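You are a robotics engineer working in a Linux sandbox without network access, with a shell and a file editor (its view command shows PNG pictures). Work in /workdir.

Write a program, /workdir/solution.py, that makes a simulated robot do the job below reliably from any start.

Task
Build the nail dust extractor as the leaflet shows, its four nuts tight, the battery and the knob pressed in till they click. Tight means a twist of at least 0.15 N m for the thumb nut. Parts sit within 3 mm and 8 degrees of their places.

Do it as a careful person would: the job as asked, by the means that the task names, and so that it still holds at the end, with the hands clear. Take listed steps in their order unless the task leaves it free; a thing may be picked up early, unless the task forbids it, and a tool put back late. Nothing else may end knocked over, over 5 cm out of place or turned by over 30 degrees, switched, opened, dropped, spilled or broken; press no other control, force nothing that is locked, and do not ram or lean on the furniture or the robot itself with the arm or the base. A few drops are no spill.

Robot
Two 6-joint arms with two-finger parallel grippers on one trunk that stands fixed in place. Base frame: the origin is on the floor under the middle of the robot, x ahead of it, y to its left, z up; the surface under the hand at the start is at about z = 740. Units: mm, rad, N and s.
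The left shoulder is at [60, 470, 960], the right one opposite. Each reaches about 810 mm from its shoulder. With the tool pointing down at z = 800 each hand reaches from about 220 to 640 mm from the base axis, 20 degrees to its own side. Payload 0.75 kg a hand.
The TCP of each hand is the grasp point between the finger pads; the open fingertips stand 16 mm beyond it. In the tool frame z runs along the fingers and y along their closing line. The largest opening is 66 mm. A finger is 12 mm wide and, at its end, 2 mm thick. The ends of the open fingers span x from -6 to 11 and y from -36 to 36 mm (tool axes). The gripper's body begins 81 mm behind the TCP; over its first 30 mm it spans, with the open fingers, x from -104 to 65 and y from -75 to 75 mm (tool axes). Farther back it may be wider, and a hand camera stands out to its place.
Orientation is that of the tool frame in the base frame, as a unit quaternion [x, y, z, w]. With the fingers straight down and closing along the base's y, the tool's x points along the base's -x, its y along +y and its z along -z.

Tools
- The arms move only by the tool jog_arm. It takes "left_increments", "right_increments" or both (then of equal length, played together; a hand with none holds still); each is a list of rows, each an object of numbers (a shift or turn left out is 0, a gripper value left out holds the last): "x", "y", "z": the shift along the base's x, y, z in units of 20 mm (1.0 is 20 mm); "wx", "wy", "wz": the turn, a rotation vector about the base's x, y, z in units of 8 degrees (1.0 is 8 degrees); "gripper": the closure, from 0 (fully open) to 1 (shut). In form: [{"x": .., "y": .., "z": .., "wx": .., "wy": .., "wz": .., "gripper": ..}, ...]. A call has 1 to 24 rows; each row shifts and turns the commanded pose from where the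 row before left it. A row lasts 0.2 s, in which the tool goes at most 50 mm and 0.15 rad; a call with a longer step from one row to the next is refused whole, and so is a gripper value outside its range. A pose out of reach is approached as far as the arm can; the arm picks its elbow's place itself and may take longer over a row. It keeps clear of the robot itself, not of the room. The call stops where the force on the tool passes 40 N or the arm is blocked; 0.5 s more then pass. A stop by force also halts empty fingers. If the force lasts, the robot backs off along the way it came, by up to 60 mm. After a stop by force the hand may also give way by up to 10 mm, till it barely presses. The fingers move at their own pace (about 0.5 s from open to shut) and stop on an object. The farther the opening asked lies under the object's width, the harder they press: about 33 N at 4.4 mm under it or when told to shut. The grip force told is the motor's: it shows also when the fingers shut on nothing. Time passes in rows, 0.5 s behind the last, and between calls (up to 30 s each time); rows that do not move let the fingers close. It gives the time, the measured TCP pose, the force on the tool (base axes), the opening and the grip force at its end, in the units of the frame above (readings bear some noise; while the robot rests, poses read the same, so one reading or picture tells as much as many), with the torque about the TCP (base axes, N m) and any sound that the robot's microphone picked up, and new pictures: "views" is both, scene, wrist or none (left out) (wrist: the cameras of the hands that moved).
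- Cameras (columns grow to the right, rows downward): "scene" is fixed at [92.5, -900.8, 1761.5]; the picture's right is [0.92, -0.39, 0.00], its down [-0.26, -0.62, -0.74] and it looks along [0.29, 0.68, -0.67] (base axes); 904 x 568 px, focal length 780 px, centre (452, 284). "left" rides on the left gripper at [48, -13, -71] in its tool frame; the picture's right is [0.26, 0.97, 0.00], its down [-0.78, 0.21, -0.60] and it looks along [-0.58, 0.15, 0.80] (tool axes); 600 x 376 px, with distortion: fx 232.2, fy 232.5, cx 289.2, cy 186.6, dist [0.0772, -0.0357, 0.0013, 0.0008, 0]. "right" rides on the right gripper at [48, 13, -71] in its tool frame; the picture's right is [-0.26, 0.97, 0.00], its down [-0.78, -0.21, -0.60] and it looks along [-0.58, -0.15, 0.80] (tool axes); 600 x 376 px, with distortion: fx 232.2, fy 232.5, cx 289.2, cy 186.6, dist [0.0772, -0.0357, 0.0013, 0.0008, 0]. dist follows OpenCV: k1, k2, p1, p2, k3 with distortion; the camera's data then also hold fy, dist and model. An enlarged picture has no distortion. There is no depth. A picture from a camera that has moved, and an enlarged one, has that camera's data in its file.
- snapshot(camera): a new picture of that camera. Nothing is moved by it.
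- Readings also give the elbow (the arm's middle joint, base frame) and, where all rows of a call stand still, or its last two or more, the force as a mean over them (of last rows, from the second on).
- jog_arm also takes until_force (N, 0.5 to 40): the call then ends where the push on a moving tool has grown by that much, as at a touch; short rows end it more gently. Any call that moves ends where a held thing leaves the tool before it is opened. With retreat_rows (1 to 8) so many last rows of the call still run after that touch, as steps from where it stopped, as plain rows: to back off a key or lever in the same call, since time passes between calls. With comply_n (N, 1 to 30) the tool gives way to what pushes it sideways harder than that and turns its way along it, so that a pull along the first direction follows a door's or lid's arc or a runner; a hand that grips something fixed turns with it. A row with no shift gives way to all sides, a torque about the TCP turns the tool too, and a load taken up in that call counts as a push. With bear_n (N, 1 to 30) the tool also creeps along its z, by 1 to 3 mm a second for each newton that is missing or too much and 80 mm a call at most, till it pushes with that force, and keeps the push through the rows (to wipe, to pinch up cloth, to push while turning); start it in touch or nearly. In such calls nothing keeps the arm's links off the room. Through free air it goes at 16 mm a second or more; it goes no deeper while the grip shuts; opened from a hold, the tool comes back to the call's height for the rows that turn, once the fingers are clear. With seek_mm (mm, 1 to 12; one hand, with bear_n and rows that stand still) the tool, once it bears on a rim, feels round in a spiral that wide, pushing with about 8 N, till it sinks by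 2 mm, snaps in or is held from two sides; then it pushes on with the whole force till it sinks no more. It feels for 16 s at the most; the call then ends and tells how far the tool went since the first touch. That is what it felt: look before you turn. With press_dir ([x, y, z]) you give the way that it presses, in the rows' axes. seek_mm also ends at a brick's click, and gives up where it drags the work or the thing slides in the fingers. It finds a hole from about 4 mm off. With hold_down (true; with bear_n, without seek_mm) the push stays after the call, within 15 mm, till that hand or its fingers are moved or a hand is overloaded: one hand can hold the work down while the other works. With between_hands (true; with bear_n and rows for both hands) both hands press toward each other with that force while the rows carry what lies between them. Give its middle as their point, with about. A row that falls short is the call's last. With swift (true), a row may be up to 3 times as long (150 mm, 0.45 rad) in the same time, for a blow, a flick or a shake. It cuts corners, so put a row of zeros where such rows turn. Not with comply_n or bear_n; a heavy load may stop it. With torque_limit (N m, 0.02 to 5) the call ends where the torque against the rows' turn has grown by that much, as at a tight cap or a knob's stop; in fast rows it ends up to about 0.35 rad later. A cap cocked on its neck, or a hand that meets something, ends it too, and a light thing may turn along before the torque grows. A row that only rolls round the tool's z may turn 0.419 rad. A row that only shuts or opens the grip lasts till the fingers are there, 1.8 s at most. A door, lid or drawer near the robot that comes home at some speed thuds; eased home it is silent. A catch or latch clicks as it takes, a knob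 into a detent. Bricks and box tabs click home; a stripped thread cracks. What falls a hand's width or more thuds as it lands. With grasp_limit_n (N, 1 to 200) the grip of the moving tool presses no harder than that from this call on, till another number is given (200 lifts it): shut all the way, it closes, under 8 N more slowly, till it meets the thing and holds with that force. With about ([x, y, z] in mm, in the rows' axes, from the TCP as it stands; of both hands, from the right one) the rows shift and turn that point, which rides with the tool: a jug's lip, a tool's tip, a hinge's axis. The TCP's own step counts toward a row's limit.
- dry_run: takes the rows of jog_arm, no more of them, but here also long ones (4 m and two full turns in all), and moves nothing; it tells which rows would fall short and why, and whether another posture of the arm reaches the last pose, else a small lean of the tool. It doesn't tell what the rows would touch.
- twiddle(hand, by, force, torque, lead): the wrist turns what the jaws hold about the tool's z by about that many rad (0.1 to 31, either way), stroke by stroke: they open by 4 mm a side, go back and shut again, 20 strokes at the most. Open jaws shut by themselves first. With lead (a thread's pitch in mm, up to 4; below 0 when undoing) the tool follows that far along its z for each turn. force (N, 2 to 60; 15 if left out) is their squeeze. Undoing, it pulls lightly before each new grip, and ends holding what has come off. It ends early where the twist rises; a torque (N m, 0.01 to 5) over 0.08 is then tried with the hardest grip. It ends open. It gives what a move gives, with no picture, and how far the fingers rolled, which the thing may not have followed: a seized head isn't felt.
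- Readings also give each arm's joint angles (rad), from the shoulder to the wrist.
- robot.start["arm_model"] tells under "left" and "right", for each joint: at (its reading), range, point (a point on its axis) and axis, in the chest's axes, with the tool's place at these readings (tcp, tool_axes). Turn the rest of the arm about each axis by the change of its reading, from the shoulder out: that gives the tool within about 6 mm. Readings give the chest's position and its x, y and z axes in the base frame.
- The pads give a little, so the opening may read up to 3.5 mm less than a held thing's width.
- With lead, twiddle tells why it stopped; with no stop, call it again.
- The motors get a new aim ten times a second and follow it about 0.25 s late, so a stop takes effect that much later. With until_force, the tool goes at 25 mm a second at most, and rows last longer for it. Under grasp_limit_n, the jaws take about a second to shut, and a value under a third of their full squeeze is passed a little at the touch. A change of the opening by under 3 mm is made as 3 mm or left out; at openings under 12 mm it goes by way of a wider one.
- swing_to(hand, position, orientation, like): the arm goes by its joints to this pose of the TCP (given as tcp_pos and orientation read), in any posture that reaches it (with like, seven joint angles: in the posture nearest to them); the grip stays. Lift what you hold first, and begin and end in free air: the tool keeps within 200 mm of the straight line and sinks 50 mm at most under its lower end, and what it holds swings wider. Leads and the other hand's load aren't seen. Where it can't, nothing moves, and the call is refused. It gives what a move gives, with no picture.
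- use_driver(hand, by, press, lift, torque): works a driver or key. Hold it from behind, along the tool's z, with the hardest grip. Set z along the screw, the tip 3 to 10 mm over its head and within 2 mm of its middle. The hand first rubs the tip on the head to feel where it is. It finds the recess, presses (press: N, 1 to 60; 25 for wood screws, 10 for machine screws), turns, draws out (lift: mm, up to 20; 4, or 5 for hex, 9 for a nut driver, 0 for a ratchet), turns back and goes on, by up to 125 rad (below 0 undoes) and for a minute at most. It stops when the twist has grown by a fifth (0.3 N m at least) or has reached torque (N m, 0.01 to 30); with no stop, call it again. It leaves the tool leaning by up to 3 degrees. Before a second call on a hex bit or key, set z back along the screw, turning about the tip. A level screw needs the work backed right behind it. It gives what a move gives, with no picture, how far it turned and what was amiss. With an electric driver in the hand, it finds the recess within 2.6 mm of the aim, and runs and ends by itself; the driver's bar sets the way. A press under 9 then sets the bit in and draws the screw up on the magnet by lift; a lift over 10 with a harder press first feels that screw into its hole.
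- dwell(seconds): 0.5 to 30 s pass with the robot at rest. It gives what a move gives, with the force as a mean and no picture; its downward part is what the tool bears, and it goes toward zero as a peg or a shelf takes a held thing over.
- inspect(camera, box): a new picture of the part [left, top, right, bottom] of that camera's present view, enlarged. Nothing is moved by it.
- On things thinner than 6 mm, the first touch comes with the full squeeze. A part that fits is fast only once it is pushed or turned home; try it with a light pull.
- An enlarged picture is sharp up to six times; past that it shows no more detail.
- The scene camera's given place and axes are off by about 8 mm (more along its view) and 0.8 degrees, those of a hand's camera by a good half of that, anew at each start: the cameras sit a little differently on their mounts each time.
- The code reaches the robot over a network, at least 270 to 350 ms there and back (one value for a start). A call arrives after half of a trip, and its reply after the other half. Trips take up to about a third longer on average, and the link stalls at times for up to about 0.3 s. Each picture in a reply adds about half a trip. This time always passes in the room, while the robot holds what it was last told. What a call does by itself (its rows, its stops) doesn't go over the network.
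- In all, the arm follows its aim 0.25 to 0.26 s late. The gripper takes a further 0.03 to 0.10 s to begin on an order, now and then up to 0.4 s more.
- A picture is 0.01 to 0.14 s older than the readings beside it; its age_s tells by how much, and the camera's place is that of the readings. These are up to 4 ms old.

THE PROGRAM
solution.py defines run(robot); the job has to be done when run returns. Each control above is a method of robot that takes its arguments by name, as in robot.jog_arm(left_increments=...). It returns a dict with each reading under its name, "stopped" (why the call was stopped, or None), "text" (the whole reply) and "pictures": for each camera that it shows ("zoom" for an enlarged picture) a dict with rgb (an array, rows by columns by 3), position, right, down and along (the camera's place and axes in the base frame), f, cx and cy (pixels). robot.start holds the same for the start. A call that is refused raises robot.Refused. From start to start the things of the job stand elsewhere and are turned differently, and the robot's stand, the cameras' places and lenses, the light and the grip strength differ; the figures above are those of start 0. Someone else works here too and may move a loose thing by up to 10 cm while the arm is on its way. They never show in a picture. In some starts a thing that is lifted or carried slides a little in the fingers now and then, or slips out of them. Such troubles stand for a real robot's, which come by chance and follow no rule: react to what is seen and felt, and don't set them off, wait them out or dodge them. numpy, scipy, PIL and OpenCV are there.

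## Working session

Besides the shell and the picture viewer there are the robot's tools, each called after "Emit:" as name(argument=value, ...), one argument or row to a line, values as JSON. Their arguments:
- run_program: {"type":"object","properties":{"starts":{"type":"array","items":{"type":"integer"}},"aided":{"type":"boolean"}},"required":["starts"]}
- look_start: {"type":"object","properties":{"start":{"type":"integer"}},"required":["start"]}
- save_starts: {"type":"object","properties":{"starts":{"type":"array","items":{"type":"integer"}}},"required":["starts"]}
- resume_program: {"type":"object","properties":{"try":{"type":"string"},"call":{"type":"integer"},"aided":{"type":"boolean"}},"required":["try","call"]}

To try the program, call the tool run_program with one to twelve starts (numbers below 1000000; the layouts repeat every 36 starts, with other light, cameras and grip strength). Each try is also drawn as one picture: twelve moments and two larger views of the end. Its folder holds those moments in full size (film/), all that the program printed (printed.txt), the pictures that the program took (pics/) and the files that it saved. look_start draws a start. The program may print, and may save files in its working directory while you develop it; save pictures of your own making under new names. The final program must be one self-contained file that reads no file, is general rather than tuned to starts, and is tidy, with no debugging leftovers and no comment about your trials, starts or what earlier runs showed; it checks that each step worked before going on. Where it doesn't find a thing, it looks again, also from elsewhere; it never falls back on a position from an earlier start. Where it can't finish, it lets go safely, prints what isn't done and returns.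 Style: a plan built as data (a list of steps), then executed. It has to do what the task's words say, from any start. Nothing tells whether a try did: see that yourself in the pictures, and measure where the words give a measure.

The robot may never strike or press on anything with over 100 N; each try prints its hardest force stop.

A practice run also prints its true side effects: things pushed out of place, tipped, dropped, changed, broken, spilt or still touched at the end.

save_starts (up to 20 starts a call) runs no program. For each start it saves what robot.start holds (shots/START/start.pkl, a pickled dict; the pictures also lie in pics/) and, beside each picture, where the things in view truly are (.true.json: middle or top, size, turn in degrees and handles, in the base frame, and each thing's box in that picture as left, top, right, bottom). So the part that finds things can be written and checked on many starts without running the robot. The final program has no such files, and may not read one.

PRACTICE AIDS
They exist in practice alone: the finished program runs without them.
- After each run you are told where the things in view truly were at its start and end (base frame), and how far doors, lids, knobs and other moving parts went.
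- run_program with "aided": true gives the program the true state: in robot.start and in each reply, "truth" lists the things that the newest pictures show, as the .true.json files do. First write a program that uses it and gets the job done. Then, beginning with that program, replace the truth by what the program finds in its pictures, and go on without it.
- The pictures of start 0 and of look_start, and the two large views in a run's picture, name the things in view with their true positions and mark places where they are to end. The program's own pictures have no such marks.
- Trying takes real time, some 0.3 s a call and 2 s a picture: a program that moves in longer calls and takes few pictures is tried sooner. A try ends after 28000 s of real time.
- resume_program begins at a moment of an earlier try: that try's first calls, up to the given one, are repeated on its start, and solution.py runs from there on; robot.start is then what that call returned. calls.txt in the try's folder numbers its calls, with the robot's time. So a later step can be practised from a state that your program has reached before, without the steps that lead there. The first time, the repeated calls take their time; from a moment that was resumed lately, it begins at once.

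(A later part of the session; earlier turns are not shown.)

```bash
cd /workdir && wc -l src/*.py && cat src/a_geometry.py src/b_arm.py
```

```text
   171 src/a_geometry.py
   286 src/b_arm.py
   297 src/c_vision.py
   224 src/d_parts.py
    70 src/e_calibration.py
   148 src/f_bench.py
   136 src/g_survey.py
   163 src/h_finder.py
   384 src/i_planner.py
   193 src/j_worker.py
   265 src/k_builder.py
  2337 total
import contextlib
import copy
import functools
import itertools

import cv2
import numpy as np
from scipy.spatial import ConvexHull
from scipy.spatial.transform import Rotation

TABLE = 740.0
UP = np.array([0.0, 0.0, 1.0])


# ---------------------------------------------------------------- geometry

def spin(vector):
    """Rotation matrix of a rotation vector."""
    return cv2.Rodrigues(np.array(vector, float))[0]


def unspin(matrix):
    """Rotation vector of a rotation matrix."""
    axis = np.array([matrix[2, 1] - matrix[1, 2], matrix[0, 2] - matrix[2, 0], matrix[1, 0] - matrix[0, 1]]) / 2
    sine, cosine = np.linalg.norm(axis), (np.trace(matrix) - 1) / 2
    if cosine < -0.99:
        return Rotation.from_matrix(matrix).as_rotvec()
    return axis * (np.arctan2(sine, cosine) / sine if sine > 1e-9 else 1.0)


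def pose(place=(0, 0, 0), axes=None):
    result = np.eye(4)
    result[:3, 3] = place
    if axes is not None:
        result[:3, :3] = axes
    return result


def flat(place, yaw=0.0):
    return pose(place, spin([0, 0, yaw]))


def inverse(a):
    return pose(-a[:3, :3].T @ a[:3, 3], a[:3, :3].T)


def carry(a, points):
    return np.asarray(points) @ a[:3, :3].T + a[:3, 3]


def shifted(a, shift):
    return pose(shift) @ a


def raised(a, height):
    return shifted(a, height * UP)


def nudged(a, twist, pivot):
    """The pose a, turned by twist[3:] about the pivot and shifted by twist[:3]."""
    turn = spin(twist[3:])
    return pose(pivot - turn @ pivot + twist[:3], turn) @ a


def twist_between(a, b, pivot):
    """The twist about the pivot that takes pose a to pose b."""
    change = b @ inverse(a)
    return np.r_[carry(change, pivot) - pivot, unspin(change[:3, :3])]


def blend(a, b, t):
    turn = unspin(b[:3, :3] @ a[:3, :3].T)
    return pose(a[:3, 3] + t * (b[:3, 3] - a[:3, 3]), spin(t * turn) @ a[:3, :3])


def line_of(a, b, step, turn_step=0.1):
    """Poses along the straight way from a to b, without a."""
    twist = twist_between(a, b, a[:3, 3])
    count = int(max(np.linalg.norm(twist[:3]) / step, np.linalg.norm(twist[3:]) / turn_step)) + 1
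    return [blend(a, b, (i + 1) / count) for i in range(count)]


def hand_pose(place, yaw=0.0, lean=0.0):
    """Fingers down, closing across the heading yaw, their tips swung towards that heading by lean."""
    return pose(place, spin([0, 0, yaw]) @ spin([0, -lean, 0]) @ np.diag([-1.0, 1.0, -1.0]))


def yaw_of(a):
    return np.arctan2(a[1, 0], a[0, 0])


def tilt_of(a):
    return np.arccos(np.clip(a[2, 2], -1, 1))


def is_upright(a):
    return tilt_of(a) < 0.38


def is_level(a):
    return abs(a[2, 2]) > 0.93


def wrapped(angle):
    return (angle + np.pi) % (2 * np.pi) - np.pi


def unit(vector):
    return np.asarray(vector, float) / (np.linalg.norm(vector) + 1e-12)


def heading(vector):
    return np.arctan2(vector[1], vector[0])


def spread(shift, turn):
    """Covariance of a twist with these deviations (mm, degrees), one for all axes or one for each."""
    return np.diag(np.r_[np.broadcast_to(shift, 3), np.radians(np.broadcast_to(turn, 3))] ** 2)


def moved_spread(covariance, offset):
    """A twist's covariance, told about a pivot that lies at this offset from its own."""
    lever = np.eye(6)
    lever[:3, 3:] = np.cross(np.eye(3), offset).T
    return lever @ covariance @ lever.T


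def grid(middle, half_x, half_y, step):
    x, y = np.meshgrid(np.arange(-half_x, half_x + 0.1, step), np.arange(-half_y, half_y + 0.1, step))
    return np.c_[x.ravel(), y.ravel(), 0 * x.ravel()] + middle


def compass(count):
    """So many level unit vectors, evenly spread."""
    angles = np.arange(count) * 2 * np.pi / count
    return np.c_[np.cos(angles), np.sin(angles), 0 * angles]


class Solid:
    """A convex body."""

    def __init__(self, corners):
        self.corners = np.array(corners, float)
        planes = np.unique(ConvexHull(self.corners).equations.round(5), axis=0)
        self.normals, self.levels = planes[:, :3].T, planes[:, 3]

    def distance(self, points):
        return (points @ self.normals + self.levels).max(-1)

    def hides(self, points, eye, grown):
        here, there = points @ self.normals + self.levels - grown, eye @ self.normals + self.levels - grown
        crossing = here / np.where(here == there, 1e-9, here - there)
        enter, leave = np.where(here > 0, crossing, 0).max(-1), np.where(there > 0, crossing, 1).min(-1)
        return (enter < leave) & ~((here > 0) & (there > 0)).any(-1)

    def skin(self, step):
        """Points on its surface, about a step apart."""
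        points = []
        for a, b, c in self.corners[ConvexHull(self.corners).simplices]:
            count = int(max(np.linalg.norm([b - a, c - a, c - b], axis=1)) / step * 2) + 1
            points += [a + (i * (b - a) + j * (c - a)) / count for i in range(count + 1) for j in range(count + 1 - i)]
        points = np.array(points)
        return np.vstack([self.corners, points[np.unique(np.floor(points / step), axis=0, return_index=True)[1]]])


def box(xs, ys, zs):
    return Solid(list(itertools.product(xs, ys, zs)))


class Trouble(Exception):
    """Something that didn't work."""


# ---------------------------------------------------------------- arms

class Chain:
    """Kinematics of one arm: waist, shoulder, elbow, forearm roll, wrist pitch and wrist roll."""
    AXES = np.eye(3)[[2, 1, 1, 2, 1, 2]]
    LINKS = np.array([[0, 0, 0], [59.55, 0, 300], [0, 0, 300], [0, 0, 0], [0, 0, 0], [0, 0, 199.7]])

    def __init__(self, model, chest):
        self.shoulder = carry(chest, model["point"][1])
        self.base = chest[:3, :3]

    def forward(self, q, jacobian=False):
        turn, place = self.base, self.shoulder
        axes, points = np.empty((6, 3)), np.empty((6, 3))
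        for j in range(6):
            axes[j], points[j] = turn @ self.AXES[j], place
            turn = turn @ spin(self.AXES[j] * q[j])
            place = place + turn @ self.LINKS[j]
        if jacobian:
            return pose(place, turn), np.vstack([np.cross(axes, place - points).T, axes.T])
        return pose(place, turn)

    def wrist(self, tool):
        """The wrist's place, from the shoulder."""
        return (carry(tool, -self.LINKS[5]) - self.shoulder) @ self.base

    def solve(self, tool):
        """The elbow-up joint angles for a pose; None where there are none."""
        wrist = self.wrist(tool)
        upper, fore, stretch = np.linalg.norm([self.LINKS[1], self.LINKS[2], wrist], axis=1)
        cosine = (stretch ** 2 - upper ** 2 - fore ** 2) / (2 * upper * fore)
        if abs(cosine) > 1:
            return None
        bend, crank = np.arccos(cosine), np.arctan2(*self.LINKS[1, [0, 2]])
        pitch = np.arctan2(np.hypot(*wrist[:2]), wrist[2]) - np.arctan2(fore * np.sin(bend), upper + fore * cosine)
        rest = (self.base @ spin([0, 0, heading(wrist)]) @ spin([0, pitch + bend, 0])).T @ tool[:3, :3]
        return np.array([heading(wrist), pitch - crank, bend + crank,
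                         heading(rest[:, 2]), tilt_of(rest), np.arctan2(rest[2, 1], -rest[2, 0])])


def finger_corners(side):
    """Cuts through a shut finger from its tip to its root, in the tool frame."""
    cuts = [(16, (-1, 9), (0, 1.5)), (-34, (-20, 19), (4.3, 23)), (-50, (-26, 28), (5.8, 26.3)), (-81, (-20, 20), (7, 26.5))]
    return [(x, side * y, z) for z, xs, ys in cuts for x in xs for y in ys]


FINGERS = {side: [Solid(finger_corners(side)[:8]), Solid(finger_corners(side)[4:])] for side in (1, -1)}
FINGER_SKIN = Solid(finger_corners(1)).skin(5)
BODY_SKIN = np.vstack([solid.skin(14) for solid in (
    box((-30, 30), (-76, 76), (-110, -81)),
    Solid([(x, y, z) for x, z in ((55, -59), (67, -72), (57, -86), (42, -72)) for y in (-24, 24)]),
    Solid([(x, y, z) for x, z in ((-104, -81), (-118, -112), (-75, -146), (-66, -100)) for y in (-24, 24)]))]
    + [box((-32, 32), (-35, 35), (-225, -130)).corners])
FINGERTIP = np.array([4.0, 0, 16])


def hand_skin(gap):
    finger = FINGER_SKIN + [0, gap / 2, 0]
    return np.vstack([finger, finger * [1, -1, 1], BODY_SKIN])


class Arm:
    """One arm with its hand. All poses that it takes and gives are true ones, as far as it is calibrated."""
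    LOWEST, HIGHEST = np.array([-1.5, -1.0, 0.4, -1.5, 0.3, -2.95]), np.array([1.5, 1.2, 2.8, 1.5, 2.12, 2.95])
    STIFFNESS = np.array([200, 270, 230, 60, 90, 20])  # N m per rad

    def __init__(self, robot, side):
        start = robot.start
        self.robot, self.side, self.reply = robot, side, start
        self.chain = Chain(start["arm_model"][side], pose(start["chest position"], np.transpose(start["chest axes"])))
        self.lens = start["pictures"][side]
        self.nominal_mount = inverse(self.read_pose()) @ camera_pose(self.lens)
        self.offsets, self.mount, self.slack = np.zeros(6), np.eye(4), 7.0
        self.command, self.aim = self.read_pose(), self.angles
        self.way, self.trim = np.zeros(6), np.zeros(6)
        self.load, self.grip, self.width = None, None, 0.0
        self.adrift, self.clicked = True, False

    def reading(self, name):
        return self.reply[self.side + "_" + name]

    def read_pose(self):
        return pose(self.reading("tcp_pos"), Rotation.from_quat(self.reading("orientation")).as_matrix())

    @property
    def angles(self):
        return self.chain.solve(self.read_pose())

    @property
    def tool(self):
        return self.chain.forward(self.angles + self.offsets)

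    @property
    def target(self):
        """The pose that the tool was last sent to."""
        return self.chain.forward(self.aim + self.offsets)

    @property
    def error(self):
        """The twist from where the tool is to where it was sent."""
        tool = self.tool
        return twist_between(tool, self.target, tool[:3, 3])

    @property
    def gap(self):
        return self.reading("finger_gap")

    @property
    def push(self):
        """The downward force, less the joints' friction on the way down."""
        return self.reading("ft_force")[2] - 3.5

    @property
    def twist(self):
        """The torque against a clockwise turn about the upright, as the wrist's roll tells it."""
        axis = self.read_pose()[:3, 2]
        return np.dot(self.reading("ft_torque"), axis) / axis[2]

    def posture(self, tool):
        """Motor angles that bring the tool to a pose; None if it is out of reach."""
        q = self.chain.solve(tool)
        if q is None:
            return None
        q = q - self.offsets
        return q if (q > self.LOWEST).all() and (q < self.HIGHEST).all() else None

    def reachable(self, tool):
        q = self.posture(tool)
        if q is None:
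            raise Trouble("the way is out of the %s arm's reach" % self.side)
        return q

    def lifted(self, tool, level, reach):
        """The pose raised to a level, and drawn in till the wrist is within this reach."""
        tool = raised(tool, max(0, level - tool[2, 3]))
        wrist = self.chain.wrist(tool)
        excess = np.hypot(*wrist[:2]) - np.sqrt(reach ** 2 - wrist[2] ** 2)
        return shifted(tool, -max(0, excess) * self.chain.base @ unit(wrist * [1, 1, 0]))

    def skin(self):
        """Points on the hand and on what it holds, in the tool frame."""
        points = hand_skin(self.gap)
        return points if self.load is None else np.vstack([points, carry(self.grip, self.load.kind.skin)])

    def send(self, commands, **options):
        """Plays these commanded poses as rows."""
        rows = []
        for goal in commands:
            for target in line_of(self.command, goal, 48, 0.14):
                twist = twist_between(self.command, target, self.command[:3, 3])
                values = np.r_[twist[:3] / 20, twist[3:] / np.radians(8)]
                rows.append(dict(zip(("x", "y", "z", "wx", "wy", "wz"), values.tolist())))
                self.command = target
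        for first in range(0, len(rows), 24):
            self.jog(rows[first:first + 24], **options)

    def jog(self, rows, **options):
        self.reply = self.robot.jog_arm(**{self.side + "_increments": rows}, **options)
        self.clicked |= any(sound in str(self.reply.get("heard")) for sound in ("snap", "click"))
        if self.reply["stopped"]:
            self.command, self.aim, self.adrift = self.read_pose(), self.angles, True
            raise Stopped(self.reply["stopped"])

    def lead(self, q):
        """By how much each joint has to be led for its sag and for its friction, the way it last went."""
        out = np.hypot(*self.chain.wrist(self.chain.forward(q))[:2])
        sag, friction = np.array([[0, 2.5 - 0.061 * out, -6, 0, 0, 0], [2, 9.7 + 0.0234 * out, 8, 2, 1, 3]])
        return (sag + self.way * friction) / 1000

    def command_for(self, q):
        self.way = np.clip(self.way + (q - self.aim) / 0.0015, -1, 1)
        self.aim = q
        return self.chain.forward(q + self.lead(q) + self.trim)

    def play(self, postures, hold=1):
        commands = [self.command_for(q) for q in postures]
        self.send(commands + commands[-1:] * hold)

    def follow(self, poses, hold=1):
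        self.play([self.reachable(tool) for tool in poses], hold)

    def slide(self, goal, step=20.0):
        """A straight move."""
        self.follow(line_of(self.target, goal, step))

    def correct(self, gain, height=True):
        """Trims the next moves by the present error. The wrist takes up the level part, as it has the least friction."""
        joints, axes = ([1, 3, 4, 5], [0, 1, 2, 5]) if height else ([3, 4, 5], [0, 1, 5])
        jacobian = self.chain.forward(self.angles + self.offsets, True)[1]
        self.trim[joints] += gain * np.linalg.solve(jacobian[np.ix_(axes, joints)], self.error[axes])
        most = np.array([0, 0.04, 0, 0.07, 0.04, 0.07])
        self.trim = np.clip(self.trim, -most, most)

    def descend(self, goal, tolerance=0.7):
        """Comes down to a pose through what should be free air, more exactly with each stage."""
        height = self.target[2, 3] - goal[2, 3]
        stages = [stage for stage in (28, 14, 9, 5, 2) if stage < height - 3]
        for stage in stages + [0]:
            self.slide(raised(goal, stage), 6)
            if self.push > 10:
                raise Trouble("something is in the way of the %s hand" % self.side)
            if stage:
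                self.correct(0.85 if stage == stages[0] else 0.5, stage > 3)
        for _ in range(5):
            error = self.error
            if np.hypot(*error[:2]) > tolerance or abs(error[5]) > tolerance / 75:
                self.correct(0.6, False)
                self.play([self.aim], 0)

    def sink(self, height, step, force):
        """Goes straight down step by step; tells whether it got to the height before it pushed with the force."""
        while self.tool[2, 3] > height:
            if self.push > force or self.error[2] < -8 - 2 * force:
                return False
            self.follow([raised(self.target, -min(step, max(1, self.tool[2, 3] - height + 0.5)))])
        return True

    def drag(self, shift):
        """Moves the hand by a shift against a load, which makes the soft arm lag."""
        goal = self.tool[:3, 3] + shift
        while (goal - self.tool[:3, 3]) @ unit(shift) > 2:
            if np.linalg.norm(self.error[:3]) > 40:
                raise Trouble("the %s hand's load doesn't slide" % self.side)
            rest = goal - self.tool[:3, 3]
            self.slide(shifted(self.target, np.r_[min(12, np.linalg.norm(rest)) * unit(rest[:2]), 0.5 * rest[2]]), 4)
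        self.slide(pose(self.tool[:3, 3], self.target[:3, :3]), 4)

    def bear(self, force):
        """Pushes straight down with the fingertips, from the height that they have got to."""
        self.aim = self.reachable(raised(self.target, -max(0, self.error[2])))
        tool, jacobian = self.chain.forward(self.aim + self.offsets, True)
        torques = -force * np.r_[UP, np.cross(tool[:3, :3] @ FINGERTIP, UP)] @ jacobian / 1000
        self.send([self.chain.forward(self.aim + self.lead(self.aim) + self.trim + torques / self.STIFFNESS)] * 2)

    def rise(self, height):
        """Goes straight up, by as much of this height as the reach allows."""
        start = raised(self.target, max(0, -self.error[2]))
        poses = itertools.takewhile(lambda tool: self.posture(tool) is not None, line_of(start, raised(start, height), 7))
        self.play([self.posture(tool) for tool in poses] or [self.aim])

    def relieve(self):
        """Ends the push without lifting."""
        q = self.posture(raised(self.target, max(0, -self.error[2])))
        self.aim = self.aim if q is None else q
        self.play([self.aim], 0)

    def anchor(self):
        """Makes the commanded pose known exactly. Free air only."""
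        goal = self.chain.forward(self.aim + self.lead(self.aim))
        self.reply = self.robot.swing_to(hand=self.side, position=goal[:3, 3].tolist(),
                                         orientation=Rotation.from_matrix(goal[:3, :3]).as_quat().tolist(),
                                         like=list(self.reading("joint angles")))
        self.command, self.adrift = goal, False

    def open_to(self, gap, **options):
        self.jog([{"gripper": float(np.clip(1 - gap / 66, 0, 1))}], **options)

    def camera(self, tool):
        return tool @ self.nominal_mount @ self.mount

    def view_of(self, picture):
        q = self.chain.solve(camera_pose(picture) @ inverse(self.nominal_mount))
        tool = self.chain.forward(q + self.offsets)
        view = View(picture, self.camera(tool))
        view.tool, view.angles = tool, q
        view.covers = [(solid, tool @ pose([0, side * self.gap / 2, 0]), self.slack)
                       for side in (1, -1) for solid in FINGERS[side]]
        view.load, view.grip = self.load, self.grip
        return view

    def look(self):
        return self.view_of(self.robot.snapshot(camera=self.side)["pictures"][self.side])

    def zoom(self, points, margin=6):
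        """An enlarged picture of the place that these points span."""
        pixels = View(self.lens, self.camera(self.tool)).project(np.asarray(points, float))
        size = np.array(self.lens["rgb"].shape[1::-1])
        low, high = np.clip(pixels.min(0) - margin, 0, size - 30), np.clip(pixels.max(0) + margin, 30, size)
        box_ = [int(value) for value in (*low, *np.maximum(high, low + 30))]
        return self.view_of(self.robot.inspect(camera=self.side, box=box_)["pictures"]["zoom"])


class Stopped(Trouble):
    """A move that the robot cut short."""
```

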